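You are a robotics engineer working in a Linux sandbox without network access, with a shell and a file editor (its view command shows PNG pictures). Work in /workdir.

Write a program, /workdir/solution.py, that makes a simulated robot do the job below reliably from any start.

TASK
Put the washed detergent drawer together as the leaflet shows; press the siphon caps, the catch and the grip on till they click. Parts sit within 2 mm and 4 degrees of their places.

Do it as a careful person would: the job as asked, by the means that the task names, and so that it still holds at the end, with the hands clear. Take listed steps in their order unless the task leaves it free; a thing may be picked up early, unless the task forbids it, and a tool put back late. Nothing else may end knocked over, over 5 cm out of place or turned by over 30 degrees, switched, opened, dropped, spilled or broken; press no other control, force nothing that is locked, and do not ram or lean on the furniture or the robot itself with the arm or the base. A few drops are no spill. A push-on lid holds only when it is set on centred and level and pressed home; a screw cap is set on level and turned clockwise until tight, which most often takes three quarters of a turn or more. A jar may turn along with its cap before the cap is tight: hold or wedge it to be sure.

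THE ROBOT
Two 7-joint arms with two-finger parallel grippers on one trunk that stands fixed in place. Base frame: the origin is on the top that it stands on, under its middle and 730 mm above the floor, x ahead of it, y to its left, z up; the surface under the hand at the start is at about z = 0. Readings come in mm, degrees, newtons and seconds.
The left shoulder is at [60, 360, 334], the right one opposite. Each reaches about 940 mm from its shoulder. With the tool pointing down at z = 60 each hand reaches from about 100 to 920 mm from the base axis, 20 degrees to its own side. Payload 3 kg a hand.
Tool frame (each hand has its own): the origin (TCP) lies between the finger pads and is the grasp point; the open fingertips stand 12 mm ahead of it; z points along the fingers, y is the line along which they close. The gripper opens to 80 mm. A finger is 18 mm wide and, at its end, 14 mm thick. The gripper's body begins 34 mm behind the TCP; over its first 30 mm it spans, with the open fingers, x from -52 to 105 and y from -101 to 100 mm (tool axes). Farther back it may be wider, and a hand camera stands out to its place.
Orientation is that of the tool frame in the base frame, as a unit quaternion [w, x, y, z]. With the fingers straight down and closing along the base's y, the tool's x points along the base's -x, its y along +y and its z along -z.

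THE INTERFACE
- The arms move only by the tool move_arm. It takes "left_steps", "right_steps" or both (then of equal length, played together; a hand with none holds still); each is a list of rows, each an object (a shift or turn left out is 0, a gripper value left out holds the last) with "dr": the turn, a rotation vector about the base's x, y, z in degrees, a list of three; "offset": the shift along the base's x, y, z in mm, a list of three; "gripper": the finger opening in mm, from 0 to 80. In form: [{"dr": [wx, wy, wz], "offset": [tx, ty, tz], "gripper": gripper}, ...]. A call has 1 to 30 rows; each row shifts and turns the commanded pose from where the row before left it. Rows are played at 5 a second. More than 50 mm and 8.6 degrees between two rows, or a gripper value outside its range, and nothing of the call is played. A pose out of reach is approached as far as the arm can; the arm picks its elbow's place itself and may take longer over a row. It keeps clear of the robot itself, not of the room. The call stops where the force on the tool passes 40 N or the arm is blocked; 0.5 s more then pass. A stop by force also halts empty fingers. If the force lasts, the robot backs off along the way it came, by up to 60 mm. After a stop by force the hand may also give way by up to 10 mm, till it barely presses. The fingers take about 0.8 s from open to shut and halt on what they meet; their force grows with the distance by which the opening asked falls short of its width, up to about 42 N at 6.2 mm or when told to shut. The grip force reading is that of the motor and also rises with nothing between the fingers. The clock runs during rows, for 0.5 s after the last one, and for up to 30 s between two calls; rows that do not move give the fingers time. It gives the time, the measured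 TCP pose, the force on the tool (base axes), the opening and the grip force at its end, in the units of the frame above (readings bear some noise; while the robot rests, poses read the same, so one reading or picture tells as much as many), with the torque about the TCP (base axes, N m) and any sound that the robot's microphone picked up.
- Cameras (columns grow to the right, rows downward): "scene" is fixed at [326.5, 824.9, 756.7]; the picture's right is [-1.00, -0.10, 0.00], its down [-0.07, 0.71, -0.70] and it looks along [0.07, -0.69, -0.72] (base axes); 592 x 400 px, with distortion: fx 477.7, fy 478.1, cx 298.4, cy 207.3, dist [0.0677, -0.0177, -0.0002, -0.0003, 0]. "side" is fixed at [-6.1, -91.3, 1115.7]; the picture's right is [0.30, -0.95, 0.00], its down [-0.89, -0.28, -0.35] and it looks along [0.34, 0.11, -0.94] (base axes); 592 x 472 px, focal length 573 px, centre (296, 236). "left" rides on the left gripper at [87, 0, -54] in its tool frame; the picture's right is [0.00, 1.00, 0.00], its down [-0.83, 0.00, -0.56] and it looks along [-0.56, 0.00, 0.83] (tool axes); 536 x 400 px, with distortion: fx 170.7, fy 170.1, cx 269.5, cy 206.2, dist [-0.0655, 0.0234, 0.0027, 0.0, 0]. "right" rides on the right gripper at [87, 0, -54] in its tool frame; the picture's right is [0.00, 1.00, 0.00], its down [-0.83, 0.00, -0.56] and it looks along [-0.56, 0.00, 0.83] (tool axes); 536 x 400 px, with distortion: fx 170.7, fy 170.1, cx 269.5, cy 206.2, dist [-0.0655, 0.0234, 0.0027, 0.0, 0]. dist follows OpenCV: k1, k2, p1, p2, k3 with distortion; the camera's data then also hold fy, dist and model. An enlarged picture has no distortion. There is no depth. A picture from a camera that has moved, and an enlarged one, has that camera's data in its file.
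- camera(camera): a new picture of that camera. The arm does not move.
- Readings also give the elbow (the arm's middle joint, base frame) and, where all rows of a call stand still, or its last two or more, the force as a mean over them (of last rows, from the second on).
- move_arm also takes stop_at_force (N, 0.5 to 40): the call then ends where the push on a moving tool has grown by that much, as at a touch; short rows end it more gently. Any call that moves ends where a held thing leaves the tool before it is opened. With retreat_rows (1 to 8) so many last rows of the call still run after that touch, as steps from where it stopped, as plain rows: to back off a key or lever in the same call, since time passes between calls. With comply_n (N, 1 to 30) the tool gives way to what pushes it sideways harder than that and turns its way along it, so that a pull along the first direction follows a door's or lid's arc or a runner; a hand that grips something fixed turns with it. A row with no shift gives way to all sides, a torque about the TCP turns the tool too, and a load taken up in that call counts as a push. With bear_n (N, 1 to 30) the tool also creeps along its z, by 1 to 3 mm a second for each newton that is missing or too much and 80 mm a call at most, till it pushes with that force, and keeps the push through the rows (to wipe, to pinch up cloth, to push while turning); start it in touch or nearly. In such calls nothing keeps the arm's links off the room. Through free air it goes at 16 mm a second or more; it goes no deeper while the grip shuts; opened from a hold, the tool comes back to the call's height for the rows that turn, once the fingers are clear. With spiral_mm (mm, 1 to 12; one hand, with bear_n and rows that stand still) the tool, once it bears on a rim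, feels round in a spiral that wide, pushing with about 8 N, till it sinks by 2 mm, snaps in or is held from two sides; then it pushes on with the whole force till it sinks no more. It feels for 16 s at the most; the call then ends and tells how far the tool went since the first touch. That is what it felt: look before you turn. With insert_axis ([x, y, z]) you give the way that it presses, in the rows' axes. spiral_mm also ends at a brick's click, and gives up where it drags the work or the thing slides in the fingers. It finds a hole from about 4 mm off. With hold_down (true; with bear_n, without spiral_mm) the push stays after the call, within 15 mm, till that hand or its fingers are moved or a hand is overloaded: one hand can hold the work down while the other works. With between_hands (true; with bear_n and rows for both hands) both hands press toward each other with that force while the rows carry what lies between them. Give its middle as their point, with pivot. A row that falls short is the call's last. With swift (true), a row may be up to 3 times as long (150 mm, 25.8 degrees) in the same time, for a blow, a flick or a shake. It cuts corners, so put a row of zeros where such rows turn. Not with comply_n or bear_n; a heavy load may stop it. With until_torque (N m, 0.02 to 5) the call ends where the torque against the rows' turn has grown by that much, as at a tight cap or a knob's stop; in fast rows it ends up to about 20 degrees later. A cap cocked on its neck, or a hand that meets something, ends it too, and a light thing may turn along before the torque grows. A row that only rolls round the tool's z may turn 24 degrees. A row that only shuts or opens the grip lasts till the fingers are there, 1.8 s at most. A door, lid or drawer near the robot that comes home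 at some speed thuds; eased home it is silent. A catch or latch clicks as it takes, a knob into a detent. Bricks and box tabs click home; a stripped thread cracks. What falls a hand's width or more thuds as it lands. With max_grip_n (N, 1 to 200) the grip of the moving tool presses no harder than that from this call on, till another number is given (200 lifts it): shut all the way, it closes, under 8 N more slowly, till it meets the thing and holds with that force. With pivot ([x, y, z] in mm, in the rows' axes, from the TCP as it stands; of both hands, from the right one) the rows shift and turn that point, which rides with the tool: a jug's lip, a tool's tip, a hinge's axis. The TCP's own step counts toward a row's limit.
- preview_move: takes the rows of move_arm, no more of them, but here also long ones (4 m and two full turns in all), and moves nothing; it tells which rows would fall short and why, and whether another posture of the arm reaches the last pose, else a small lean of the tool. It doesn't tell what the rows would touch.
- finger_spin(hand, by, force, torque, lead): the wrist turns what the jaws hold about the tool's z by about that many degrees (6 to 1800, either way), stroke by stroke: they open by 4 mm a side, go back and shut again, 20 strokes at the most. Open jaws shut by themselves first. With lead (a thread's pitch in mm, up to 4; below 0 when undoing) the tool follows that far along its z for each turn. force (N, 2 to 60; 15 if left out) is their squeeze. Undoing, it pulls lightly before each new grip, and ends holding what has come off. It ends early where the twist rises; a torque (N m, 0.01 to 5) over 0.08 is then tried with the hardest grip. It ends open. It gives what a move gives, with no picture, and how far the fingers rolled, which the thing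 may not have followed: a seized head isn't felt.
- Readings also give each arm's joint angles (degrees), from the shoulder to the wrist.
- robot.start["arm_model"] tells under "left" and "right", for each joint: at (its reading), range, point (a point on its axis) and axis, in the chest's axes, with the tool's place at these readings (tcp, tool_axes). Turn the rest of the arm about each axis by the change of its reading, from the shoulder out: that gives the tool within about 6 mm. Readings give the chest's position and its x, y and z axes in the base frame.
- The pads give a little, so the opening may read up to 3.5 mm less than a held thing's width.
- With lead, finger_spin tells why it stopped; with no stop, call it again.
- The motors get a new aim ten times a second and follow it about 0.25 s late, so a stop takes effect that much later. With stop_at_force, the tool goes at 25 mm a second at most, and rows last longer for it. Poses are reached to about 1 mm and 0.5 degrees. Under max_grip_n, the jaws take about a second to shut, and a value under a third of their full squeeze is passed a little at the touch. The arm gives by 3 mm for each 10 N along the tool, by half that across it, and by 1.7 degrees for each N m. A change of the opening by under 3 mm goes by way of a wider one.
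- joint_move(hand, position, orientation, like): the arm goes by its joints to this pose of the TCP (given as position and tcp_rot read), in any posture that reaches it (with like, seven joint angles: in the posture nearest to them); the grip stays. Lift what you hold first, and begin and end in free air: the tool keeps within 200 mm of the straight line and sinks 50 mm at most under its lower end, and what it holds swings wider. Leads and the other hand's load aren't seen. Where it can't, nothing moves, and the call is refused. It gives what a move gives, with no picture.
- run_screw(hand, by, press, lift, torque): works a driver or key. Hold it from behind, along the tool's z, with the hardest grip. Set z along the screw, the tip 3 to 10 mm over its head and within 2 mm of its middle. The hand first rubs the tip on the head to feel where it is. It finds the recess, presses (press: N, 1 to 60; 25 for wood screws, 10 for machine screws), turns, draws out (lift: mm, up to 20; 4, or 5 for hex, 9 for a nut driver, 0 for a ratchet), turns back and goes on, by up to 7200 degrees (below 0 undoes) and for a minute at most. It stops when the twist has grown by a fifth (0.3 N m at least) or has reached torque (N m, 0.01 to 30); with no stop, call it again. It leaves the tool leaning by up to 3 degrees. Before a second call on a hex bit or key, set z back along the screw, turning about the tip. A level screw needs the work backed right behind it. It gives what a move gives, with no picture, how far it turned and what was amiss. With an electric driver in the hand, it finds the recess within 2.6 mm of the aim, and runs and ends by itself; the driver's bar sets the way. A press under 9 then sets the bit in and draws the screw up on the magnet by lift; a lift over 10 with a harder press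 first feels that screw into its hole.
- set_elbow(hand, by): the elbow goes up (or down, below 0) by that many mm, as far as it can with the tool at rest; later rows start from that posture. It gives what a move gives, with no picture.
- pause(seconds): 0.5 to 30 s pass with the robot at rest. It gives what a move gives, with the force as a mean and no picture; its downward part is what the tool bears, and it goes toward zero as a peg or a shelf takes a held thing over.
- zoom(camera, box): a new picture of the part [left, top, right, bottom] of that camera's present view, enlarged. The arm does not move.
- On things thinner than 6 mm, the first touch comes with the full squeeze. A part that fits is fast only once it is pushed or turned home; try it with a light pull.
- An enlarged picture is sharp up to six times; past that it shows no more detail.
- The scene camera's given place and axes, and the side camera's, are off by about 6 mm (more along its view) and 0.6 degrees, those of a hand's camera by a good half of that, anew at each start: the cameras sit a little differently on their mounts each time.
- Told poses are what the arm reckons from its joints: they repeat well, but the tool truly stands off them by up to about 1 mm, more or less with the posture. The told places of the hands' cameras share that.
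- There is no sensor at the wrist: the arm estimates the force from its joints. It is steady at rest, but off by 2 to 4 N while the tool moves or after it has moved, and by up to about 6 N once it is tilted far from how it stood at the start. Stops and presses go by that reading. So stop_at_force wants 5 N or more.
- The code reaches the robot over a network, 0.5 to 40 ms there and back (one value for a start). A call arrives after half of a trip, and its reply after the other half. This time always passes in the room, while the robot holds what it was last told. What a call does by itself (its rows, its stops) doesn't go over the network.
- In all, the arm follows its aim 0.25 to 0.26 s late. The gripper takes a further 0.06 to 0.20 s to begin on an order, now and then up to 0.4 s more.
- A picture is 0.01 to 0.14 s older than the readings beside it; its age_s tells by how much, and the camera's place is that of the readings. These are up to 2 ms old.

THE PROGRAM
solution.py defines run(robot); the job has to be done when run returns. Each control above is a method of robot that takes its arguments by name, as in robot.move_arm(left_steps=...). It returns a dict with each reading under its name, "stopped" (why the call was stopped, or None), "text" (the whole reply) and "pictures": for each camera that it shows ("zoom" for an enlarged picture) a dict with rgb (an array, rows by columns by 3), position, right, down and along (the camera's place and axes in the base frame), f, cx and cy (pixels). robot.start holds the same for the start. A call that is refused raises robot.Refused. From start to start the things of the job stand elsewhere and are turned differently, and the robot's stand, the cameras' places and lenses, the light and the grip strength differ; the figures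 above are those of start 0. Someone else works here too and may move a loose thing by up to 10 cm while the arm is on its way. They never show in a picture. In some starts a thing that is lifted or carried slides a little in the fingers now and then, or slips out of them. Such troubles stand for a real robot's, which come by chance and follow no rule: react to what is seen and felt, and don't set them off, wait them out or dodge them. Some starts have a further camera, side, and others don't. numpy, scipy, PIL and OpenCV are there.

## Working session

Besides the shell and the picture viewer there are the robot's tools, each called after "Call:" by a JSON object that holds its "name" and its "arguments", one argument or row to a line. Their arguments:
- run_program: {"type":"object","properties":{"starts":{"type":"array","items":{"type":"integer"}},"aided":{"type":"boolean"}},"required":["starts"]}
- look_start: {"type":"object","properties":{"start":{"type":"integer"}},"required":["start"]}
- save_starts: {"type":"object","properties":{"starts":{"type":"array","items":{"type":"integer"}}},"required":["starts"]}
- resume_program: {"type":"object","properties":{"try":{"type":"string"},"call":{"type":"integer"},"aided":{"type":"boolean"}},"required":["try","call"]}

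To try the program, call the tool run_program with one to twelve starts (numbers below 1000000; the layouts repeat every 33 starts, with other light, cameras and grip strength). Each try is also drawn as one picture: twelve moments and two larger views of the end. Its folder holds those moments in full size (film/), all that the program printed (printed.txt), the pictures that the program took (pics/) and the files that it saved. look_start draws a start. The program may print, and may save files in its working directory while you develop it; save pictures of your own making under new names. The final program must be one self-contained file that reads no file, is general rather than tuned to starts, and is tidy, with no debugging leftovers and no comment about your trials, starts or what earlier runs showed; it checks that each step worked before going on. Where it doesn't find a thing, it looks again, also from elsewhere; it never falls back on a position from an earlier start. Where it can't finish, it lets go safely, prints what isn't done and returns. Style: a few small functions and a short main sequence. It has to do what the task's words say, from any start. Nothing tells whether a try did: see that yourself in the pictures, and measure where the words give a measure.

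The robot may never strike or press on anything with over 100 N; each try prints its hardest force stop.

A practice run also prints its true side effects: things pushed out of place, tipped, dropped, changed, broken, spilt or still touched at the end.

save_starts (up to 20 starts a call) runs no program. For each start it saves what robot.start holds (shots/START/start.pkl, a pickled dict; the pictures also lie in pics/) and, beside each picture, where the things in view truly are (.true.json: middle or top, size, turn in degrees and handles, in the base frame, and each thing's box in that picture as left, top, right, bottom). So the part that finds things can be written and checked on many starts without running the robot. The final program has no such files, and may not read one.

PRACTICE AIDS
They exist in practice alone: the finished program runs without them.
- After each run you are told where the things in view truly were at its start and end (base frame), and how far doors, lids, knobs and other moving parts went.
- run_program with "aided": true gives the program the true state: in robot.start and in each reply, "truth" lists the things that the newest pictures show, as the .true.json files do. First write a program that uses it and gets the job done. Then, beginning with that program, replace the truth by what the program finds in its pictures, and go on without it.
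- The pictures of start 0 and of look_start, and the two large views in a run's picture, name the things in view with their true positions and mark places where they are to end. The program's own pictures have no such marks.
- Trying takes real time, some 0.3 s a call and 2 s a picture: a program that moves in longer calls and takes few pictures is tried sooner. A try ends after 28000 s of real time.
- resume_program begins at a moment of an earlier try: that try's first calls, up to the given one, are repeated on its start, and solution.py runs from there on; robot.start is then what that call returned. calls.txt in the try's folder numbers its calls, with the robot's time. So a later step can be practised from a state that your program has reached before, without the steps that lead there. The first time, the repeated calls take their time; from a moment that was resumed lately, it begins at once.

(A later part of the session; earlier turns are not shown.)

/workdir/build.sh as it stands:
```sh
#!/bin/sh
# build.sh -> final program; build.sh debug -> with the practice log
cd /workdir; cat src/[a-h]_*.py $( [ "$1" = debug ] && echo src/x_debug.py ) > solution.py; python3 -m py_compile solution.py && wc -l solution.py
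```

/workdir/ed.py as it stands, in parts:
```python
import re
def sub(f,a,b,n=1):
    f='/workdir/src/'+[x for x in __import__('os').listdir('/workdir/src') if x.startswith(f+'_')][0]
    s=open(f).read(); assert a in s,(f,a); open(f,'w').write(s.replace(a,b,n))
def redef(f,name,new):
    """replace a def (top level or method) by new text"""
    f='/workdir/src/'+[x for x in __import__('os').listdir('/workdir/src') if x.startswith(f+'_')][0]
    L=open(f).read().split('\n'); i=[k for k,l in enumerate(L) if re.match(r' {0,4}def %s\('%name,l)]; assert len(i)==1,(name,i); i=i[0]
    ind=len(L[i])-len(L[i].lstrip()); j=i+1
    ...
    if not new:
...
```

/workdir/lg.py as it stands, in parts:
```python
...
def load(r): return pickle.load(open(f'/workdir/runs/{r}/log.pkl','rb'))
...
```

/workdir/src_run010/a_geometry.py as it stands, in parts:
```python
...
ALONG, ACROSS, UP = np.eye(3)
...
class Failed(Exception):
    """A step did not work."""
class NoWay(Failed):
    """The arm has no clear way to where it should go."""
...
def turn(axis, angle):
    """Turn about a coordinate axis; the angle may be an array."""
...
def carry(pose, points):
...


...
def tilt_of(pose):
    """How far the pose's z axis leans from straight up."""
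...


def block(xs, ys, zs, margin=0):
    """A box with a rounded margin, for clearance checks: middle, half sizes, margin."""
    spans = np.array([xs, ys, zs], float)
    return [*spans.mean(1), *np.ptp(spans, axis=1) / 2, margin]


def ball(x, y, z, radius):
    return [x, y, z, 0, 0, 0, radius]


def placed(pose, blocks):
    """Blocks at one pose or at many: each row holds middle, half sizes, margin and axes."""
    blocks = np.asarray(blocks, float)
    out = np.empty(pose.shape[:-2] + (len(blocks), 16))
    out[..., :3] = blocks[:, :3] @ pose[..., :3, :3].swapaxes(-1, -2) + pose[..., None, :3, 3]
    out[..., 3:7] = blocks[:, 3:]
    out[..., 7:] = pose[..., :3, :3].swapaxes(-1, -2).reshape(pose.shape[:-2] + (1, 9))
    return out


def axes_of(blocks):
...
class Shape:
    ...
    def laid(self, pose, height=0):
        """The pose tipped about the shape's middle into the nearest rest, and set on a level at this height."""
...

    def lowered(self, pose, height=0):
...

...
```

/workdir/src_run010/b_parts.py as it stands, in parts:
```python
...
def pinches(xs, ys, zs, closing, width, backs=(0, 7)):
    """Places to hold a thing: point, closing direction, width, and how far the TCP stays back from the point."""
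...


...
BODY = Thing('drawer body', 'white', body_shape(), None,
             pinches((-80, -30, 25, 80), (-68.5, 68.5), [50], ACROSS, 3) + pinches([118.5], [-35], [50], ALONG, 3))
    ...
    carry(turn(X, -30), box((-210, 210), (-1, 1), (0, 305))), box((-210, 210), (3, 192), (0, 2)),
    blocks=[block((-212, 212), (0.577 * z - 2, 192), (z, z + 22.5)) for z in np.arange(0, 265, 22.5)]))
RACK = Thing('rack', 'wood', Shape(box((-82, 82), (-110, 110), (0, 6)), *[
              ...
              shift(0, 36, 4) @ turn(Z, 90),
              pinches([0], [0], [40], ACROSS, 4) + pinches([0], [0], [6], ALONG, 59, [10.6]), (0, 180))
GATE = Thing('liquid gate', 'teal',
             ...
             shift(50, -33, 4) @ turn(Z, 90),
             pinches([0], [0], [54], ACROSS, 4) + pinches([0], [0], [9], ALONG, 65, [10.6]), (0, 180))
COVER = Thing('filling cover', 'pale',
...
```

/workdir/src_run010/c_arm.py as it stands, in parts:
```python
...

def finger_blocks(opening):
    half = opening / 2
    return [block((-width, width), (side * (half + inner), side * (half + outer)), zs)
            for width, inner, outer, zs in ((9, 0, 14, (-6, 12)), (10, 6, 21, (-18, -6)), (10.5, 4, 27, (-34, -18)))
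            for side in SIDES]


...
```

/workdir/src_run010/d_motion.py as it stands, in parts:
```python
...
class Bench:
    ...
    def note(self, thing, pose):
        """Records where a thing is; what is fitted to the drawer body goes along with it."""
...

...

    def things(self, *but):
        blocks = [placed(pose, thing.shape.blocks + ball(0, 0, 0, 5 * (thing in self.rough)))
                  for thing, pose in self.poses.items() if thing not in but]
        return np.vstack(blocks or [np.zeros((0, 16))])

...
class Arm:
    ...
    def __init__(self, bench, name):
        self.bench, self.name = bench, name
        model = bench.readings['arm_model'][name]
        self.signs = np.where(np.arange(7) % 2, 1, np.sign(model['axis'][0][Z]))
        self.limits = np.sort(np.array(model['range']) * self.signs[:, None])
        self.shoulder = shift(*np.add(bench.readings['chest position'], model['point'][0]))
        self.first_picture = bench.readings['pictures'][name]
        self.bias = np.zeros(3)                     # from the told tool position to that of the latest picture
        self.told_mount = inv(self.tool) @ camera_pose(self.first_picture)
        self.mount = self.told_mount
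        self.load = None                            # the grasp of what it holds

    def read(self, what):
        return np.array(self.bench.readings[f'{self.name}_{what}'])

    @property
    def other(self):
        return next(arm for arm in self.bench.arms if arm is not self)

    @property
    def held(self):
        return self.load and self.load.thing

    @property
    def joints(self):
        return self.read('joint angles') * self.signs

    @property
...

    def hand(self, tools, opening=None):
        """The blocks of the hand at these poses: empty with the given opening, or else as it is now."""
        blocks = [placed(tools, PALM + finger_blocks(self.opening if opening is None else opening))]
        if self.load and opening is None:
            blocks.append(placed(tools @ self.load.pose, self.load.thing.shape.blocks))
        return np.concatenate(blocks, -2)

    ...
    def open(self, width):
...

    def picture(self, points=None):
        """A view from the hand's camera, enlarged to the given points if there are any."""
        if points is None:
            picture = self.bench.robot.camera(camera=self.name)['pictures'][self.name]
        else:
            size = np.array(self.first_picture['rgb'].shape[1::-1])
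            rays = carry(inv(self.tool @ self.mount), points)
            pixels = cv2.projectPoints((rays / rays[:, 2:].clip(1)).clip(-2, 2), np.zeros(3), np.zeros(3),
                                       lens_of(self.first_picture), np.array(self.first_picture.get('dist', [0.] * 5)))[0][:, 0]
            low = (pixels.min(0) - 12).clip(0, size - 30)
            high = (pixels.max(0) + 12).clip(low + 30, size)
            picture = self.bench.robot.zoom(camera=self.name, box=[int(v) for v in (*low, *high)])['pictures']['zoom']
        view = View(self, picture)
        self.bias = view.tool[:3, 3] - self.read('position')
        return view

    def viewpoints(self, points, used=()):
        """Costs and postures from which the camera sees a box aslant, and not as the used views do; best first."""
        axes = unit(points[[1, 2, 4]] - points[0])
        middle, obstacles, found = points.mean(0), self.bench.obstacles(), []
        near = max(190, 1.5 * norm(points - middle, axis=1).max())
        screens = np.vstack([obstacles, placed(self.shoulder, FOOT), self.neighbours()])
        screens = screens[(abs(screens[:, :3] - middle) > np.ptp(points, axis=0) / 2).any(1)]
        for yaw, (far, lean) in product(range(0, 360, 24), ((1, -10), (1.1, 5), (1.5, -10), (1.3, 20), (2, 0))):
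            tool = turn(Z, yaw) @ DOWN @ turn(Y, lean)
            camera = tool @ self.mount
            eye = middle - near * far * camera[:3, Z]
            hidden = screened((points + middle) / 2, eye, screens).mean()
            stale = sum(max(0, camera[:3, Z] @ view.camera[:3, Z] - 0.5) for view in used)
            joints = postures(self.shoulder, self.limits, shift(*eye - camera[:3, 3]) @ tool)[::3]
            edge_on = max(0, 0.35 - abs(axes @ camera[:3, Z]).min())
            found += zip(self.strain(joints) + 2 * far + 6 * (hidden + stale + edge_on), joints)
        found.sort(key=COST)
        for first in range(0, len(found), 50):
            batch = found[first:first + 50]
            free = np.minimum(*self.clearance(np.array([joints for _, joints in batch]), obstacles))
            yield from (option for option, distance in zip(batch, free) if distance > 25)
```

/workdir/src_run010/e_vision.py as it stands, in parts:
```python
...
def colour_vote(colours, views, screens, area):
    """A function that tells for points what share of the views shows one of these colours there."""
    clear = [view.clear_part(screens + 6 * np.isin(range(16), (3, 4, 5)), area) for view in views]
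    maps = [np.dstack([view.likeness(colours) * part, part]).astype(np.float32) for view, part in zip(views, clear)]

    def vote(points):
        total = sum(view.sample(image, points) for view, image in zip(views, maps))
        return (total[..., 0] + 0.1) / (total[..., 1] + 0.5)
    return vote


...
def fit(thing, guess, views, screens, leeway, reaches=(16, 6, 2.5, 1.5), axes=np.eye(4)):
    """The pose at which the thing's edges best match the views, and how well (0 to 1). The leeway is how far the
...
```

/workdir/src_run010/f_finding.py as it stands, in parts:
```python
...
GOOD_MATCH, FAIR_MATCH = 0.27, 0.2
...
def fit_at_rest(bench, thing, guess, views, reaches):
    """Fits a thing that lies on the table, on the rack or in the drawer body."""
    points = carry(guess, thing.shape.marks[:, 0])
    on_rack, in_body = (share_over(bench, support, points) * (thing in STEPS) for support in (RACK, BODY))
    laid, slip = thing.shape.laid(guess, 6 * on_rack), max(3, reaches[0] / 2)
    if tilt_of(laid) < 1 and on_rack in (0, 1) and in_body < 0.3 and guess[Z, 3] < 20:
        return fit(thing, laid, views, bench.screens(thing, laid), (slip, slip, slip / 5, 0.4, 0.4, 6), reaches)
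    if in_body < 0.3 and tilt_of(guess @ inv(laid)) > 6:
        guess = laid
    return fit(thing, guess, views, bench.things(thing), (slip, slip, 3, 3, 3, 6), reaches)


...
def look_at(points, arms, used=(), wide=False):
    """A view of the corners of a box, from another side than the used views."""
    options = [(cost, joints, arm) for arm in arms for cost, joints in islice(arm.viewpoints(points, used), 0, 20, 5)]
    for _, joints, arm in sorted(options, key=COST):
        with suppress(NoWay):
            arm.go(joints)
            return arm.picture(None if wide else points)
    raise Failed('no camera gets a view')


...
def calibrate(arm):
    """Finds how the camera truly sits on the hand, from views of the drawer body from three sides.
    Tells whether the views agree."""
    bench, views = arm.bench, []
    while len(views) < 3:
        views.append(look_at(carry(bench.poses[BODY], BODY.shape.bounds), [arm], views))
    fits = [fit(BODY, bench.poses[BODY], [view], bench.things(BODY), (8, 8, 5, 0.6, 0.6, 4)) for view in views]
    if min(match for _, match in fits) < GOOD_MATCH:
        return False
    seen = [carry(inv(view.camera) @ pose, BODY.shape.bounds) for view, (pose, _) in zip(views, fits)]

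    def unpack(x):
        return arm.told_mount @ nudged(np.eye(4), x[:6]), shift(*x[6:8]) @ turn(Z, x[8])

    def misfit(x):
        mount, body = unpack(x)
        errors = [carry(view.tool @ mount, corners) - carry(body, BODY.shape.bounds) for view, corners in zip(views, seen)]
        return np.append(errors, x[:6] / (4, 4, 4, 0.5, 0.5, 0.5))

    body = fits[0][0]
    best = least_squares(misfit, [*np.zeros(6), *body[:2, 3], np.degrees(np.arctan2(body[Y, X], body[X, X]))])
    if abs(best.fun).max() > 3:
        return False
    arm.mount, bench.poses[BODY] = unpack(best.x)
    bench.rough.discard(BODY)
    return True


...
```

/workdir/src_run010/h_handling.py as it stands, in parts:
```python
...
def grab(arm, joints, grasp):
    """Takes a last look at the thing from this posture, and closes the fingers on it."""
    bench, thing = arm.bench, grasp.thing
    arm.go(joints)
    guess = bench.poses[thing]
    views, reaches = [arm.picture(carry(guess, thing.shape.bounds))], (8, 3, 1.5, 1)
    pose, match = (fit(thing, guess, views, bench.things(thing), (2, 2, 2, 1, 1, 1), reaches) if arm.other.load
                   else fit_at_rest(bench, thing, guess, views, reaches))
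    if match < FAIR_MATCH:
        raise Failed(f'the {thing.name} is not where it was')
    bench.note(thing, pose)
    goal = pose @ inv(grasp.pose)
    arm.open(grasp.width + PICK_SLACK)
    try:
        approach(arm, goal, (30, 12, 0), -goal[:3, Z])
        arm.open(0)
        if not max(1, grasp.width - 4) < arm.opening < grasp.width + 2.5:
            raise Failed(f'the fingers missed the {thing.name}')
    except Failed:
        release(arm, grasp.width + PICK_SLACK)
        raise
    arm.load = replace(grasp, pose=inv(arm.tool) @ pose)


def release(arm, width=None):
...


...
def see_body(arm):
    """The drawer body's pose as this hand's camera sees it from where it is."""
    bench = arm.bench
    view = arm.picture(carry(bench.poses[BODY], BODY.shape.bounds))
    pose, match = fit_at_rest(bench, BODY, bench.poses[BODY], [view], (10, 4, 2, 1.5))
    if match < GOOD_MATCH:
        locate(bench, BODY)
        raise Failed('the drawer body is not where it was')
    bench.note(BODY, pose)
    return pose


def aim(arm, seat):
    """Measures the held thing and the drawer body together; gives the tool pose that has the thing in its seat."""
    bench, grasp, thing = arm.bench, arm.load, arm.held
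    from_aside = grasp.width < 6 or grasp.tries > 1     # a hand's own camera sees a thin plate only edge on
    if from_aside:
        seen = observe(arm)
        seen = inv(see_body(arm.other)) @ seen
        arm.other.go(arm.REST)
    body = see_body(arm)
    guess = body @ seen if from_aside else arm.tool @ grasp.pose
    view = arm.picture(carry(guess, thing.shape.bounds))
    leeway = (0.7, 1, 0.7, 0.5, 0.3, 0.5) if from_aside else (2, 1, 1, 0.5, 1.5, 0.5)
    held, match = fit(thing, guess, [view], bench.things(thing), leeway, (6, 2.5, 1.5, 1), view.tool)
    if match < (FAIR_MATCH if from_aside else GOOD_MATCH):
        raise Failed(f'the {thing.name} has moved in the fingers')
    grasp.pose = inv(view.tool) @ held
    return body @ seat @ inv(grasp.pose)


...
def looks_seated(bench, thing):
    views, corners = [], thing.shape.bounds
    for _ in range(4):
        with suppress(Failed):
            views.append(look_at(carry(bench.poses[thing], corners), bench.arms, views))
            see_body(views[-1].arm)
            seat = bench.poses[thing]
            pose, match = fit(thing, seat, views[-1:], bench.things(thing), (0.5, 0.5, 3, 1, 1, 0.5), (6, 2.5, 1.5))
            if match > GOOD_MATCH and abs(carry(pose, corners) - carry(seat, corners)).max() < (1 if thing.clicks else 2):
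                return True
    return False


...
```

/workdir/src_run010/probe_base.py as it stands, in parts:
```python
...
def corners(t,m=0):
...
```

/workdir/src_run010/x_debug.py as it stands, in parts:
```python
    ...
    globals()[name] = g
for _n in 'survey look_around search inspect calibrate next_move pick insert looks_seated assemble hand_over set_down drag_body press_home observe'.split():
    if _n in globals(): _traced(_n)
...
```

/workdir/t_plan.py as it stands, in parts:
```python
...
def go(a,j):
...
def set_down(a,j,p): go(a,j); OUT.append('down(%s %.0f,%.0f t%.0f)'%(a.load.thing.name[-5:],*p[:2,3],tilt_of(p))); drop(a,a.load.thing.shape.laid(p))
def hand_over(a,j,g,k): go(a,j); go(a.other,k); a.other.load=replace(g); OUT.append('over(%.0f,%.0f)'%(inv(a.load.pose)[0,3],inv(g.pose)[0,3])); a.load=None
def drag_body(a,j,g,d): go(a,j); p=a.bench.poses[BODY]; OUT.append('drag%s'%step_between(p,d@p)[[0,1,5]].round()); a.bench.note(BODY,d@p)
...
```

```bash
cd /workdir && cat > e1.py <<'E'
from ed import *
redef('h','observe','')
redef('h','hand_over','''
def fit_in_hand(arm, views):
    """The pose of the held thing, which may have slid between the fingers."""
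    bench, thing = arm.bench, arm.held
    pose, match = fit(thing, arm.tool @ arm.load.pose, views, bench.things(thing), (3, 2, 5, 0.7, 3, 0.7),
                      (14, 6, 2.5, 1.5, 1), arm.tool)
    if match < (FAIR_MATCH if len(views) > 1 else GOOD_MATCH):
        raise Failed(f'the {thing.name} is not held as it should be')
    return pose


def hand_over(arm, joints, grasp, other_joints):
    bench, thing, views = arm.bench, arm.held, []
    arm.go(joints)
    arm.load.tries += 1
    while len(views) < 2:
        views.append(look_at(bench.corners(thing), [arm.other], views))
    bench.note(thing, fit_in_hand(arm, views))
    grab(arm.other, other_joints, grasp)
    release(arm)
''')
redef('h','aim','''
def aim(arm, seat):
    """Measures the held thing and the drawer body together; gives the tool pose that has the thing in its seat."""
    bench, grasp, views = arm.bench, arm.load, []
    if grasp.width < 6 or grasp.tries > 1:      # a hand's own camera sees a thin plate only edge on
        with suppress(NoWay):
            views.append(look_at(bench.corners(arm.held), [arm.other], [arm]))
            views[0].tool = inv(see_body(arm.other)) @ views[0].tool
        arm.other.go(arm.REST)
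    body = see_body(arm)
    for view in views:
        view.tool = body @ view.tool
    views.append(arm.picture(bench.corners(arm.held)))
    grasp.pose = inv(arm.tool) @ fit_in_hand(arm, views)
    return body @ seat @ inv(grasp.pose)
''')
sub('d','''    def things(self, *but):''','''    def corners(self, thing):
        return carry(self.poses[thing], thing.shape.bounds)

    def things(self, *but):''')
sub('d','''    def hand(self, tools, opening=None):''','''    @property
    def camera(self):
        return self.tool @ self.mount

    def hand(self, tools, opening=None):''')
sub('d','carry(inv(self.tool @ self.mount), points)','carry(inv(self.camera), points)')
sub('d','''                self.load = None
                self.bench.note(thing, thing.shape.lowered(self.bench.poses[thing]))
''','''                self.load = None
                self.bench.note(thing, thing.shape.lowered(self.bench.poses[thing]))
                self.open(80)
''')
sub('d','((1, -10), (1.1, 5), (1.5, -10), (1.3, 20), (2, 0))','((1, -10), (1.1, 5), (1.3, -25), (1.5, -10), (1.3, 20), (2, 0))')
sub('f',"raise Failed('no camera gets a view')","raise NoWay('no camera gets a view')")
sub('f',"look_at(carry(bench.poses[BODY], BODY.shape.bounds), [arm], views)","look_at(bench.corners(BODY), [arm], views)")
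sub('h',"arm.picture(carry(bench.poses[BODY], BODY.shape.bounds))","arm.picture(bench.corners(BODY))")
sub('h',"[arm.picture(carry(guess, thing.shape.bounds))]","[arm.picture(bench.corners(thing))]")
sub('h',"look_at(carry(bench.poses[thing], corners), bench.arms, views)","look_at(bench.corners(thing), bench.arms, views)")
sub('f','''    if in_body < 0.3 and tilt_of(guess @ inv(laid)) > 6:''','''    if in_body < 0.3 and (tilt_of(guess @ inv(laid)) > 6 or guess[Z, 3] < laid[Z, 3]):''')
sub('c','(9, 0, 14, (-6, 12))','(9, 0, 14, (-6, 10.5))')
sub('b','pinches([0], [0], [6], ALONG, 59, [10.6])','pinches([0], [0], (6, 15, 24), ALONG, 59.5, [10.3])')
sub('b','pinches([0], [0], [9], ALONG, 65, [10.6])','pinches([0], [0], (9, 20, 31), ALONG, 65.5, [10.3])')
sub('x','press_home observe','press_home aim')
E
python3 e1.py && ./build.sh debug && python3 t_plan.py 4 8 & 
cd /workdir; sleep 3; python3 t_plan.py 2 18; wait
```

```text
1533 solution.py
2  | div l30 down(vider 600,411 t15) l0 | r0 | r15 | r0 | l0 | r0 | r15 | pan drag[-3.  0. 12.] r0 | r0 30s
18  | l45 | l0 | l0 | r0 | r0 | l0 | l0 | r0 | l0 21s
4  | div l0 over(100,-22) | l0 | l0 | cap NONE ! | l0 | r0 | r15 | pan l0 down(panel 475,-225 t0) r0 | gri l0 down( grip 400,-225 t0) r0 89s
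8  | div l15 NOROUTE | l0 | l0 | l0 | r0 | r0 | r0 | r0 | l0 24s
```

```bash
cd /workdir && cat > e1.py <<'E'
from ed import *
redef('a','block','''
def block(xs, ys, zs, margin=0):
    """A box with a rounded margin, for clearance checks: middle, half sizes, margin and axes."""
    spans = np.array([xs, ys, zs], float)
    return [*spans.mean(1), *np.ptp(spans, axis=1) / 2, margin, *np.eye(3).flat]
''')
redef('a','ball','''
def ball(x, y, z, radius):
    return block((x, x), (y, y), (z, z), radius)


def grown(blocks, by):
    return blocks + by * np.isin(range(16), (3, 4, 5))
''')
redef('a','placed','''
def placed(pose, blocks):
    """Blocks at one pose or at many."""
    blocks, spin = np.asarray(blocks, float), pose[..., :3, :3].swapaxes(-1, -2)
    out = np.empty(pose.shape[:-2] + blocks.shape)
    out[..., :3] = blocks[:, :3] @ spin + pose[..., None, :3, 3]
    out[..., 3:7] = blocks[:, 3:7]
    out[..., 7:] = (blocks[:, 7:].reshape(-1, 3) @ spin).reshape(out[..., 7:].shape)
    return out
''')
sub('d',"thing.shape.blocks + ball(0, 0, 0, 5 * (thing in self.rough))","grown(thing.shape.blocks, 4 * (thing in self.rough))")
sub('e',"screens + 6 * np.isin(range(16), (3, 4, 5))","grown(screens, 6)")
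sub('b',"blocks=[block((-212, 212), (0.577 * z - 2, 192), (z, z + 22.5)) for z in np.arange(0, 265, 22.5)]))",
 "blocks=[*placed(turn(X, -30), [block((-210, 210), (-1, 45), (0, 305))]), block((-210, 210), (100, 192), (0, 170))]))")
sub('c',"def finger_blocks(opening):","@cache\ndef finger_blocks(opening):")
E
python3 e1.py && grep -n "screens = screens\[" src/d_motion.py; ./build.sh debug && python3 t_plan.py 4 10 & 
cd /workdir; sleep 3; python3 t_plan.py 3 21; wait
```

```text
268:        screens = screens[(abs(screens[:, :3] - middle) > np.ptp(points, axis=0) / 2).any(1)]
1538 solution.py
3  | r0 | r0 | r0 | cap r15 down(n cap 200,25 t0) r0 | l0 | r0 | cat l30 down(catch 600,425 t0) l0 | r0 | l0 38s
4  | div l0 over(100,-22) | l0 | l0 | cap r0 down(panel 475,-375 t0) r45 down(n cap 275,-475 t0) r0 | l0 | r0 | r0 | r0 | gri l0 down( grip 400,-225 t0) r0 82s
21  | r0 | l0 | r15 | r0 | r0 | r0 | cat drag[17.  0. 12.] r15 down(catch 600,-150 t0) r0 | r0 | gri l0 down( grip 400,-100 t0) r0 71s
10  | r0 | r0 | r0 | l0 | l0 | cov r0 down(panel 525,-500 t0) r0 | r0 | r0 | l0 31s
```

Call:
{"name": "run_program", "arguments": {
  "starts": [67,68,69,70,74,76,78,84,85,86,87,92],
  "aided": true
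}}

```text
start 67: the program ran to its end; ended at 685 s after 383 calls; force stops 0; side effects: none; picture: runs/011_start67/film.png
truly, at the start (base frame, mm): detergent drawer body middle [295.0, 150.0, 28.0], turned -179.0 degrees; long divider middle [424.0, 363.0, 32.0], turned -63.0 degrees; short divider middle [348.0, 425.0, 29.0], turned -90.0 degrees; liquid gate middle [288.0, 425.0, 37.0], turned -90.0 degrees; filling cover middle [305.0, -371.0, 11.0], turned 164.0 degrees; front panel middle [553.0, -256.0, 41.0], turned -83.0 degrees; siphon cap middle [483.0, -150.0, 20.0], turned 167.0 degrees; siphon cap middle [247.0, -31.0, 20.0], turned 152.0 degrees; pull grip middle [424.0, -39.0, 8.0], turned 172.0 degrees; release catch middle [266.0, 26.0, 15.0], turned -3.0 degrees; leaflet middle [634.0, 92.0, 133.0], turned -89.0 degrees
truly, at the end (base frame, mm): detergent drawer body middle [297.0, 147.0, 28.0], turned -179.0 degrees; long divider middle [311.0, 145.0, 30.0], turned -179.0 degrees; short divider middle [312.0, 111.0, 27.0], turned -89.0 degrees; liquid gate middle [261.0, 180.0, 35.0], turned -89.0 degrees; filling cover middle [312.0, 112.0, 62.0], turned -179.0 degrees; front panel middle [437.0, 149.0, 43.0], turned -179.0 degrees; siphon cap middle [372.0, 112.0, 27.0], turned 175.0 degrees; siphon cap middle [252.0, 110.0, 27.0], turned 157.0 degrees; pull grip middle [445.0, 150.0, 84.0], turned -179.0 degrees; release catch middle [174.0, 145.0, 45.0], turned -179.0 degrees
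256 the right hand met something
real 1306 cpu 197

start 68: the program ran to its end; ended at 728 s after 422 calls; force stops 0; side effects: none; picture: runs/011_start68/film.png
truly, at the start (base frame, mm): detergent drawer body middle [163.0, 55.0, 28.0], turned -100.0 degrees; long divider middle [463.0, 134.0, 26.0], turned 87.0 degrees; short divider middle [348.0, 225.0, 29.0], turned -90.0 degrees; liquid gate middle [288.0, 225.0, 37.0], turned -90.0 degrees; filling cover middle [211.0, -560.0, 11.0], turned 10.0 degrees; front panel middle [413.0, -106.0, 41.0], turned -179.0 degrees; siphon cap middle [284.0, -202.0, 20.0], turned 133.0 degrees; siphon cap middle [176.0, -178.0, 20.0], turned 77.0 degrees; pull grip middle [417.0, -264.0, 8.0], turned 72.0 degrees; release catch middle [495.0, -484.0, 15.0], turned 24.0 degrees; leaflet middle [629.0, 6.0, 133.0], turned -80.0 degrees
truly, at the end (base frame, mm): detergent drawer body middle [160.0, 55.0, 28.0], turned -88.0 degrees; long divider middle [163.0, 70.0, 30.0], turned -88.0 degrees; short divider middle [195.0, 71.0, 27.0], turned 2.0 degrees; liquid gate middle [129.0, 19.0, 35.0], turned -177.0 degrees; filling cover middle [195.0, 71.0, 62.0], turned 92.0 degrees; front panel middle [154.0, 196.0, 42.0], turned -88.0 degrees; siphon cap middle [194.0, 131.0, 27.0], turned 4.0 degrees; siphon cap middle [199.0, 11.0, 27.0], turned -35.0 degrees; pull grip middle [154.0, 204.0, 84.0], turned -88.0 degrees; release catch middle [165.0, -67.0, 45.0], turned -87.0 degrees
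302 the fingers missed the drawer body
313 the fingers missed the drawer body
324 the fingers missed the drawer body
335 the fingers missed the drawer body
346 the fingers missed the drawer body
real 1369 cpu 214

start 69: the program ran to its end; ended at 740 s after 411 calls; force stops 0; side effects: none; picture: runs/011_start69/film.png
truly, at the start (base frame, mm): detergent drawer body middle [357.0, -42.0, 28.0], turned -89.0 degrees; long divider middle [359.0, 374.0, 32.0], turned 174.0 degrees; short divider middle [348.0, 275.0, 29.0], turned -90.0 degrees; liquid gate middle [288.0, 275.0, 37.0], turned -90.0 degrees; filling cover middle [287.0, -561.0, 11.0], turned -120.0 degrees; front panel middle [511.0, -405.0, 41.0], turned -174.0 degrees; siphon cap middle [564.0, -239.0, 20.0], turned -99.0 degrees; siphon cap middle [171.0, -93.0, 20.0], turned -117.0 degrees; pull grip middle [276.0, -287.0, 8.0], turned 155.0 degrees; release catch middle [449.0, -387.0, 15.0], turned -103.0 degrees; leaflet middle [585.0, 25.0, 133.0], turned -97.0 degrees
truly, at the end (base frame, mm): detergent drawer body middle [358.0, -43.0, 28.0], turned -89.0 degrees; long divider middle [360.0, -29.0, 30.0], turned -89.0 degrees; short divider middle [394.0, -28.0, 27.0], turned -179.0 degrees; liquid gate middle [326.0, -79.0, 35.0], turned -179.0 degrees; filling cover middle [393.0, -28.0, 62.0], turned -89.0 degrees; front panel middle [356.0, 98.0, 43.0], turned -89.0 degrees; siphon cap middle [394.0, 32.0, 27.0], turned -126.0 degrees; siphon cap middle [396.0, -88.0, 27.0], turned -23.0 degrees; pull grip middle [356.0, 105.0, 84.0], turned -89.0 degrees; release catch middle [360.0, -166.0, 45.0], turned -89.0 degrees
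163 the blue siphon cap is not where it was
real 1296 cpu 184

start 70: the program ran to its end; ended at 1065 s after 692 calls; force stops 0; side effects: none; picture: runs/011_start70/film.png
truly, at the start (base frame, mm): detergent drawer body middle [229.0, 136.0, 28.0], turned -68.0 degrees; long divider middle [410.0, 457.0, 6.0], turned 92.0 degrees; short divider middle [298.0, 425.0, 29.0], turned -90.0 degrees; liquid gate middle [238.0, 425.0, 37.0], turned -90.0 degrees; filling cover middle [275.0, -183.0, 11.0], turned -93.0 degrees; front panel middle [442.0, -115.0, 41.0], turned -93.0 degrees; siphon cap middle [633.0, -113.0, 20.0], turned -7.0 degrees; siphon cap middle [152.0, -114.0, 20.0], turned -29.0 degrees; pull grip middle [122.0, -220.0, 8.0], turned 172.0 degrees; release catch middle [456.0, -186.0, 15.0], turned 93.0 degrees; leaflet middle [542.0, 156.0, 133.0], turned -99.0 degrees
truly, at the end (base frame, mm): detergent drawer body middle [230.0, 137.0, 28.0], turned -68.0 degrees; long divider middle [227.0, 151.0, 30.0], turned -68.0 degrees; short divider middle [258.0, 164.0, 27.0], turned 22.0 degrees; liquid gate middle [238.0, 425.0, 37.0], turned -90.0 degrees; filling cover middle [275.0, -183.0, 11.0], turned -93.0 degrees; front panel middle [442.0, -115.0, 41.0], turned -93.0 degrees; siphon cap middle [633.0, -113.0, 20.0], turned -7.0 degrees; siphon cap middle [152.0, -114.0, 20.0], turned -29.0 degrees; pull grip middle [122.0, -220.0, 8.0], turned 172.0 degrees; release catch middle [456.0, -186.0, 15.0], turned 93.0 degrees
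170 the fingers missed the liquid gate
198 the fingers missed the liquid gate
226 the fingers missed the liquid gate
254 the fingers missed the liquid gate
282 the fingers missed the liquid gate
309 the fingers missed the liquid gate
336 the fingers missed the liquid gate
364 the fingers missed the liquid gate
392 the fingers missed the liquid gate
413 the fingers missed the liquid gate
441 the fingers missed the liquid gate
469 the fingers missed the liquid gate
497 the fingers missed the liquid gate
525 the fingers missed the liquid gate
552 the fingers missed the liquid gate
580 the fingers missed the liquid gate
607 the fingers missed the liquid gate
633 the fingers missed the liquid gate
660 the fingers missed the liquid gate
688 the fingers missed the liquid gate
688 the fingers missed the liquid gate
Stopped: the fingers missed the liquid gate. Not fitted: liquid gate, blue siphon cap, green siphon cap, filling cover, release catch, front panel, pull grip
real 1536 cpu 240

start 74: the program ran to its end; ended at 162 s after 67 calls; force stops 0; side effects: dd long is still touched; picture: runs/011_start74/film.png
truly, at the start (base frame, mm): detergent drawer body middle [391.0, 55.0, 28.0], turned -76.0 degrees; long divider middle [189.0, 318.0, 26.0], turned 63.0 degrees; short divider middle [348.0, 425.0, 29.0], turned -90.0 degrees; liquid gate middle [288.0, 425.0, 37.0], turned -90.0 degrees; filling cover middle [189.0, -12.0, 11.0], turned -114.0 degrees; front panel middle [478.0, -225.0, 41.0], turned -168.0 degrees; siphon cap middle [285.0, -226.0, 20.0], turned 117.0 degrees; siphon cap middle [214.0, 179.0, 20.0], turned 160.0 degrees; pull grip middle [158.0, -205.0, 8.0], turned 8.0 degrees; release catch middle [319.0, -133.0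, 15.0], turned 92.0 degrees; leaflet middle [661.0, 88.0, 133.0], turned -90.0 degrees
truly, at the end (base frame, mm): detergent drawer body middle [391.0, 55.0, 28.0], turned -76.0 degrees; long divider middle [188.0, 319.0, 57.0], turned 64.0 degrees; short divider middle [348.0, 425.0, 29.0], turned -90.0 degrees; liquid gate middle [288.0, 425.0, 37.0], turned -90.0 degrees; filling cover middle [189.0, -12.0, 11.0], turned -114.0 degrees; front panel middle [478.0, -225.0, 41.0], turned -168.0 degrees; siphon cap middle [285.0, -226.0, 20.0], turned 117.0 degrees; siphon cap middle [214.0, 179.0, 20.0], turned 160.0 degrees; pull grip middle [158.0, -205.0, 8.0], turned 8.0 degrees; release catch middle [319.0, -133.0, 15.0], turned 92.0 degrees
67 the left arm has no clear way
67 the left arm has no clear way
67 the left arm has no clear way
67 the left arm has no clear way
67 the left arm has no clear way
67 the left arm has no clear way
67 the left arm has no clear way
67 the left arm has no clear way
67 the left arm has no clear way
67 the left arm has no clear way
67 the left arm has no clear way
67 the left arm has no clear way
67 the left arm has no clear way
67 the left arm has no clear way
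67 the left arm has no clear way
67 the left arm has no clear way
67 the left arm has no clear way
67 the left arm has no clear way
67 the left arm has no clear way
67 the left arm has no clear way
Stopped: the left arm has no clear way. Not fitted: long divider, short divider, liquid gate, blue siphon cap, green siphon cap, filling cover, release catch, front panel, pull grip
67 the left arm has no clear way
real 947 cpu 194

start 76: the program ran to its end; ended at 922 s after 477 calls; force stops 0; side effects: none; picture: runs/011_start76/film.png
truly, at the start (base frame, mm): detergent drawer body middle [353.0, -45.0, 28.0], turned 97.0 degrees; long divider middle [394.0, 153.0, 26.0], turned -8.0 degrees; short divider middle [348.0, 325.0, 29.0], turned -90.0 degrees; liquid gate middle [288.0, 325.0, 37.0], turned -90.0 degrees; filling cover middle [515.0, -283.0, 11.0], turned 172.0 degrees; front panel middle [423.0, -388.0, 41.0], turned 100.0 degrees; siphon cap middle [218.0, -117.0, 20.0], turned -128.0 degrees; siphon cap middle [360.0, -239.0, 20.0], turned 60.0 degrees; pull grip middle [189.0, 13.0, 8.0], turned 3.0 degrees; release catch middle [284.0, -443.0, 15.0], turned 109.0 degrees; leaflet middle [647.0, 23.0, 133.0], turned -93.0 degrees
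truly, at the end (base frame, mm): detergent drawer body middle [354.0, -46.0, 28.0], turned 85.0 degrees; long divider middle [350.0, -59.0, 30.0], turned 85.0 degrees; short divider middle [317.0, -56.0, 27.0], turned 175.0 degrees; liquid gate middle [390.0, -12.0, 35.0], turned 174.0 degrees; filling cover middle [317.0, -56.0, 62.0], turned -95.0 degrees; front panel middle [342.0, -186.0, 42.0], turned 85.0 degrees; siphon cap middle [311.0, -116.0, 27.0], turned -134.0 degrees; siphon cap middle [321.0, 3.0, 27.0], turned -41.0 degrees; pull grip middle [341.0, -195.0, 84.0], turned 85.0 degrees; release catch middle [365.0, 77.0, 45.0], turned 85.0 degrees
269 the release catch slipped out of the fingers
319 the release catch slipped out of the fingers
real 1550 cpu 274

start 78: the program ran to its end; ended at 740 s after 424 calls; force stops 0; side effects: none; picture: runs/011_start78/film.png
truly, at the start (base frame, mm): detergent drawer body middle [285.0, 11.0, 28.0], turned -22.0 degrees; long divider middle [202.0, 289.0, 26.0], turned 90.0 degrees; short divider middle [348.0, 325.0, 29.0], turned -90.0 degrees; liquid gate middle [288.0, 325.0, 37.0], turned -90.0 degrees; filling cover middle [336.0, -331.0, 11.0], turned -88.0 degrees; front panel middle [584.0, -281.0, 41.0], turned 153.0 degrees; siphon cap middle [216.0, -326.0, 20.0], turned 71.0 degrees; siphon cap middle [357.0, -151.0, 20.0], turned 30.0 degrees; pull grip middle [434.0, -193.0, 8.0], turned -14.0 degrees; release catch middle [477.0, -309.0, 15.0], turned 90.0 degrees; leaflet middle [608.0, 57.0, 133.0], turned -90.0 degrees
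truly, at the end (base frame, mm): detergent drawer body middle [295.0, 18.0, 28.0], turned -20.0 degrees; long divider middle [283.0, 25.0, 30.0], turned -20.0 degrees; short divider middle [294.0, 57.0, 27.0], turned -109.0 degrees; liquid gate middle [319.0, -26.0, 35.0], turned -110.0 degrees; filling cover middle [294.0, 56.0, 62.0], turned -19.0 degrees; front panel middle [162.0, 65.0, 42.0], turned -20.0 degrees; siphon cap middle [238.0, 77.0, 27.0], turned 94.0 degrees; siphon cap middle [351.0, 37.0, 27.0], turned 30.0 degrees; pull grip middle [155.0, 68.0, 84.0], turned -19.0 degrees; release catch middle [411.0, -23.0, 45.0], turned -19.0 degrees
144 the liquid gate did not go in
154 the liquid gate is not held as it should be
163 the liquid gate is not held as it should be
307 the release catch slipped out of the fingers
320 the release catch slipped out of the fingers
real 1421 cpu 220

start 84: the program ran to its end; ended at 584 s after 342 calls; force stops 0; side effects: none; picture: runs/011_start84/film.png
truly, at the start (base frame, mm): detergent drawer body middle [407.0, 126.0, 28.0], turned -96.0 degrees; long divider middle [170.0, 341.0, 26.0], turned 76.0 degrees; short divider middle [348.0, 425.0, 29.0], turned -90.0 degrees; liquid gate middle [288.0, 425.0, 37.0], turned -90.0 degrees; filling cover middle [305.0, -185.0, 11.0], turned -98.0 degrees; front panel middle [504.0, -283.0, 41.0], turned -109.0 degrees; siphon cap middle [266.0, 186.0, 20.0], turned -29.0 degrees; siphon cap middle [251.0, 32.0, 20.0], turned -23.0 degrees; pull grip middle [160.0, -157.0, 8.0], turned -106.0 degrees; release catch middle [402.0, -71.0, 15.0], turned 139.0 degrees
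truly, at the end (base frame, mm): detergent drawer body middle [412.0, 128.0, 28.0], turned -96.0 degrees; long divider middle [416.0, 141.0, 30.0], turned -96.0 degrees; short divider middle [449.0, 137.0, 27.0], turned 173.0 degrees; liquid gate middle [375.0, 96.0, 35.0], turned -6.0 degrees; filling cover middle [448.0, 138.0, 62.0], turned -96.0 degrees; front panel middle [427.0, 268.0, 42.0], turned -96.0 degrees; siphon cap middle [457.0, 197.0, 27.0], turned -30.0 degrees; siphon cap middle [443.0, 78.0, 27.0], turned -10.0 degrees; pull grip middle [428.0, 276.0, 84.0], turned -96.0 degrees; release catch middle [398.0, 5.0, 45.0], turned -97.0 degrees
296 the front panel is not held as it should be
real 1104 cpu 159

start 85: the program ran to its end; ended at 940 s after 501 calls; force stops 0; side effects: none; picture: runs/011_start85/film.png
truly, at the start (base frame, mm): detergent drawer body middle [152.0, 74.0, 28.0], turned 94.0 degrees; long divider middle [453.0, 232.0, 14.0], turned -56.0 degrees; short divider middle [348.0, 225.0, 29.0], turned -90.0 degrees; liquid gate middle [288.0, 225.0, 37.0], turned -90.0 degrees; filling cover middle [329.0, -593.0, 11.0], turned -94.0 degrees; front panel middle [461.0, -521.0, 41.0], turned 12.0 degrees; siphon cap middle [275.0, -413.0, 20.0], turned -80.0 degrees; siphon cap middle [278.0, -125.0, 20.0], turned 4.0 degrees; pull grip middle [314.0, -302.0, 8.0], turned 5.0 degrees; release catch middle [317.0, -190.0, 15.0], turned 162.0 degrees; leaflet middle [578.0, -153.0, 133.0], turned -81.0 degrees
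truly, at the end (base frame, mm): detergent drawer body middle [163.0, 91.0, 28.0], turned 106.0 degrees; long divider middle [164.0, 76.0, 30.0], turned 106.0 degrees; short divider middle [132.0, 68.0, 27.0], turned -163.0 degrees; liquid gate middle [184.0, 134.0, 35.0], turned 16.0 degrees; filling cover middle [132.0, 67.0, 62.0], turned -74.0 degrees; front panel middle [201.0, -45.0, 43.0], turned 106.0 degrees; siphon cap middle [148.0, 9.0, 27.0], turned 2.0 degrees; siphon cap middle [114.0, 124.0, 27.0], turned 60.0 degrees; pull grip middle [204.0, -52.0, 84.0], turned 106.0 degrees; release catch middle [128.0, 209.0, 45.0], turned 106.0 degrees
314 the release catch slipped out of the fingers
371 the release catch is not held as it should be
381 the release catch is not held as it should be
389 the release catch is not held as it should be
real 1640 cpu 279

start 86: the program ran to its end; ended at 1127 s after 1368 calls; force stops 0; side effects: none; picture: runs/011_start86/film.png
truly, at the start (base frame, mm): detergent drawer body middle [248.0, 90.0, 28.0], turned 18.0 degrees; long divider middle [447.0, 383.0, 26.0], turned 106.0 degrees; short divider middle [348.0, 325.0, 29.0], turned -90.0 degrees; liquid gate middle [288.0, 325.0, 37.0], turned -90.0 degrees; filling cover middle [256.0, -181.0, 11.0], turned -169.0 degrees; front panel middle [433.0, -349.0, 41.0], turned 88.0 degrees; siphon cap middle [436.0, 39.0, 20.0], turned 62.0 degrees; siphon cap middle [220.0, -76.0, 20.0], turned 90.0 degrees; pull grip middle [464.0, -238.0, 8.0], turned 14.0 degrees; release catch middle [198.0, -386.0, 15.0], turned 130.0 degrees; leaflet middle [629.0, -18.0, 133.0], turned -94.0 degrees
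truly, at the end (base frame, mm): detergent drawer body middle [248.0, 91.0, 28.0], turned 18.0 degrees; long divider middle [234.0, 89.0, 30.0], turned 18.0 degrees; short divider middle [224.0, 122.0, 27.0], turned -72.0 degrees; liquid gate middle [293.0, 71.0, 35.0], turned -72.0 degrees; filling cover middle [224.0, 121.0, 62.0], turned -162.0 degrees; front panel middle [433.0, -349.0, 41.0], turned 88.0 degrees; siphon cap middle [166.0, 104.0, 27.0], turned 21.0 degrees; siphon cap middle [280.0, 141.0, 27.0], turned 109.0 degrees; pull grip middle [464.0, -238.0, 8.0], turned 14.0 degrees; release catch middle [198.0, -386.0, 15.0], turned 130.0 degrees
325 the fingers missed the release catch
435 the fingers missed the release catch
476 the fingers missed the release catch
517 the fingers missed the release catch
558 the fingers missed the release catch
599 the fingers missed the release catch
640 the fingers missed the release catch
681 the fingers missed the release catch
722 the fingers missed the release catch
763 the fingers missed the release catch
804 the fingers missed the release catch
845 the fingers missed the release catch
933 the fingers missed the release catch
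1066 the fingers missed the release catch
1107 the fingers missed the release catch
1148 the fingers missed the release catch
1189 the fingers missed the release catch
1255 the fingers missed the release catch
1275 the left arm was stopped on its way
1365 the fingers missed the release catch
1365 the fingers missed the release catch
Stopped: the fingers missed the release catch. Not fitted: release catch, front panel, pull grip
real 1706 cpu 295

start 87: the program ran to its end; ended at 397 s after 258 calls; force stops 0; side effects: none; picture: runs/011_start87/film.png
truly, at the start (base frame, mm): detergent drawer body middle [156.0, 108.0, 28.0], turned -97.0 degrees; long divider middle [306.0, 283.0, 26.0], turned 0.0 degrees; short divider middle [348.0, 425.0, 29.0], turned -90.0 degrees; liquid gate middle [288.0, 425.0, 37.0], turned -90.0 degrees; filling cover middle [446.0, -242.0, 11.0], turned 171.0 degrees; front panel middle [338.0, -112.0, 41.0], turned -86.0 degrees; siphon cap middle [352.0, 103.0, 20.0], turned -137.0 degrees; siphon cap middle [498.0, -111.0, 20.0], turned -99.0 degrees; pull grip middle [201.0, -300.0, 8.0], turned 141.0 degrees; release catch middle [293.0, 51.0, 15.0], turned -101.0 degrees; leaflet middle [577.0, 256.0, 133.0], turned -81.0 degrees
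truly, at the end (base frame, mm): detergent drawer body middle [156.0, 108.0, 28.0], turned -98.0 degrees; long divider middle [161.0, 122.0, 30.0], turned -98.0 degrees; short divider middle [382.0, 2.0, 2.0], turned -90.0 degrees; liquid gate middle [288.0, 425.0, 37.0], turned -90.0 degrees; filling cover middle [446.0, -242.0, 11.0], turned 171.0 degrees; front panel middle [338.0, -112.0, 41.0], turned -86.0 degrees; siphon cap middle [352.0, 103.0, 20.0], turned -137.0 degrees; siphon cap middle [498.0, -111.0, 20.0], turned -99.0 degrees; pull grip middle [201.0, -300.0, 8.0], turned 141.0 degrees; release catch middle [293.0, 51.0, 15.0], turned -101.0 degrees
130 the short divider did not go in
170 the short divider did not go in
210 the short divider did not go in
236 no hand gets at the short divider or its seat
238 no hand gets at the short divider or its seat
240 no hand gets at the short divider or its seat
242 no hand gets at the short divider or its seat
244 no hand gets at the short divider or its seat
246 no hand gets at the short divider or its seat
248 no hand gets at the short divider or its seat
249 no hand gets at the short divider or its seat
250 no hand gets at the short divider or its seat
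251 no hand gets at the short divider or its seat
252 no hand gets at the short divider or its seat
253 no hand gets at the short divider or its seat
254 no hand gets at the short divider or its seat
255 no hand gets at the short divider or its seat
256 no hand gets at the short divider or its seat
256 no hand gets at the short divider or its seat
Stopped: no hand gets at the short divider or its seat. Not fitted: short divider, liquid gate, blue siphon cap, green siphon cap, filling cover, release catch, front panel, pull grip
real 1014 cpu 172

start 92: the program ran to its end; ended at 571 s after 279 calls; force stops 0; side effects: none; picture: runs/011_start92/film.png
truly, at the start (base frame, mm): detergent drawer body middle [271.0, 184.0, 28.0], turned 179.0 degrees; long divider middle [379.0, 371.0, 6.0], turned -3.0 degrees; short divider middle [348.0, 525.0, 29.0], turned -90.0 degrees; liquid gate middle [288.0, 525.0, 37.0], turned -90.0 degrees; filling cover middle [309.0, -79.0, 11.0], turned -95.0 degrees; front panel middle [132.0, -84.0, 41.0], turned -172.0 degrees; siphon cap middle [118.0, 71.0, 20.0], turned 55.0 degrees; siphon cap middle [223.0, 18.0, 20.0], turned -38.0 degrees; pull grip middle [471.0, 44.0, 8.0], turned 3.0 degrees; release catch middle [270.0, 72.0, 15.0], turned -174.0 degrees; leaflet middle [664.0, 230.0, 133.0], turned -89.0 degrees
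truly, at the end (base frame, mm): detergent drawer body middle [271.0, 183.0, 28.0], turned 179.0 degrees; long divider middle [285.0, 180.0, 30.0], turned 179.0 degrees; short divider middle [284.0, 147.0, 27.0], turned -91.0 degrees; liquid gate middle [521.0, -181.0, 2.0], turned -90.0 degrees; filling cover middle [309.0, -79.0, 11.0], turned -95.0 degrees; front panel middle [132.0, -84.0, 41.0], turned -172.0 degrees; siphon cap middle [118.0, 71.0, 20.0], turned 55.0 degrees; siphon cap middle [223.0, 18.0, 20.0], turned -38.0 degrees; pull grip middle [471.0, 44.0, 8.0], turned 3.0 degrees; release catch middle [270.0, 72.0, 15.0], turned -174.0 degrees
80 the long divider slipped out of the fingers
243 no hand gets at the liquid gate or its seat
245 no hand gets at the liquid gate or its seat
247 no hand gets at the liquid gate or its seat
249 no hand gets at the liquid gate or its seat
251 no hand gets at the liquid gate or its seat
253 no hand gets at the liquid gate or its seat
255 no hand gets at the liquid gate or its seat
257 no hand gets at the liquid gate or its seat
259 no hand gets at the liquid gate or its seat
261 no hand gets at the liquid gate or its seat
263 no hand gets at the liquid gate or its seat
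265 no hand gets at the liquid gate or its seat
267 no hand gets at the liquid gate or its seat
269 no hand gets at the liquid gate or its seat
271 no hand gets at the liquid gate or its seat
273 no hand gets at the liquid gate or its seat
275 no hand gets at the liquid gate or its seat
277 no hand gets at the liquid gate or its seat
277 no hand gets at the liquid gate or its seat
Stopped: no hand gets at the liquid gate or its seat. Not fitted: liquid gate, blue siphon cap, green siphon cap, filling cover, release catch, front panel, pull grip
real 1326 cpu 264
```

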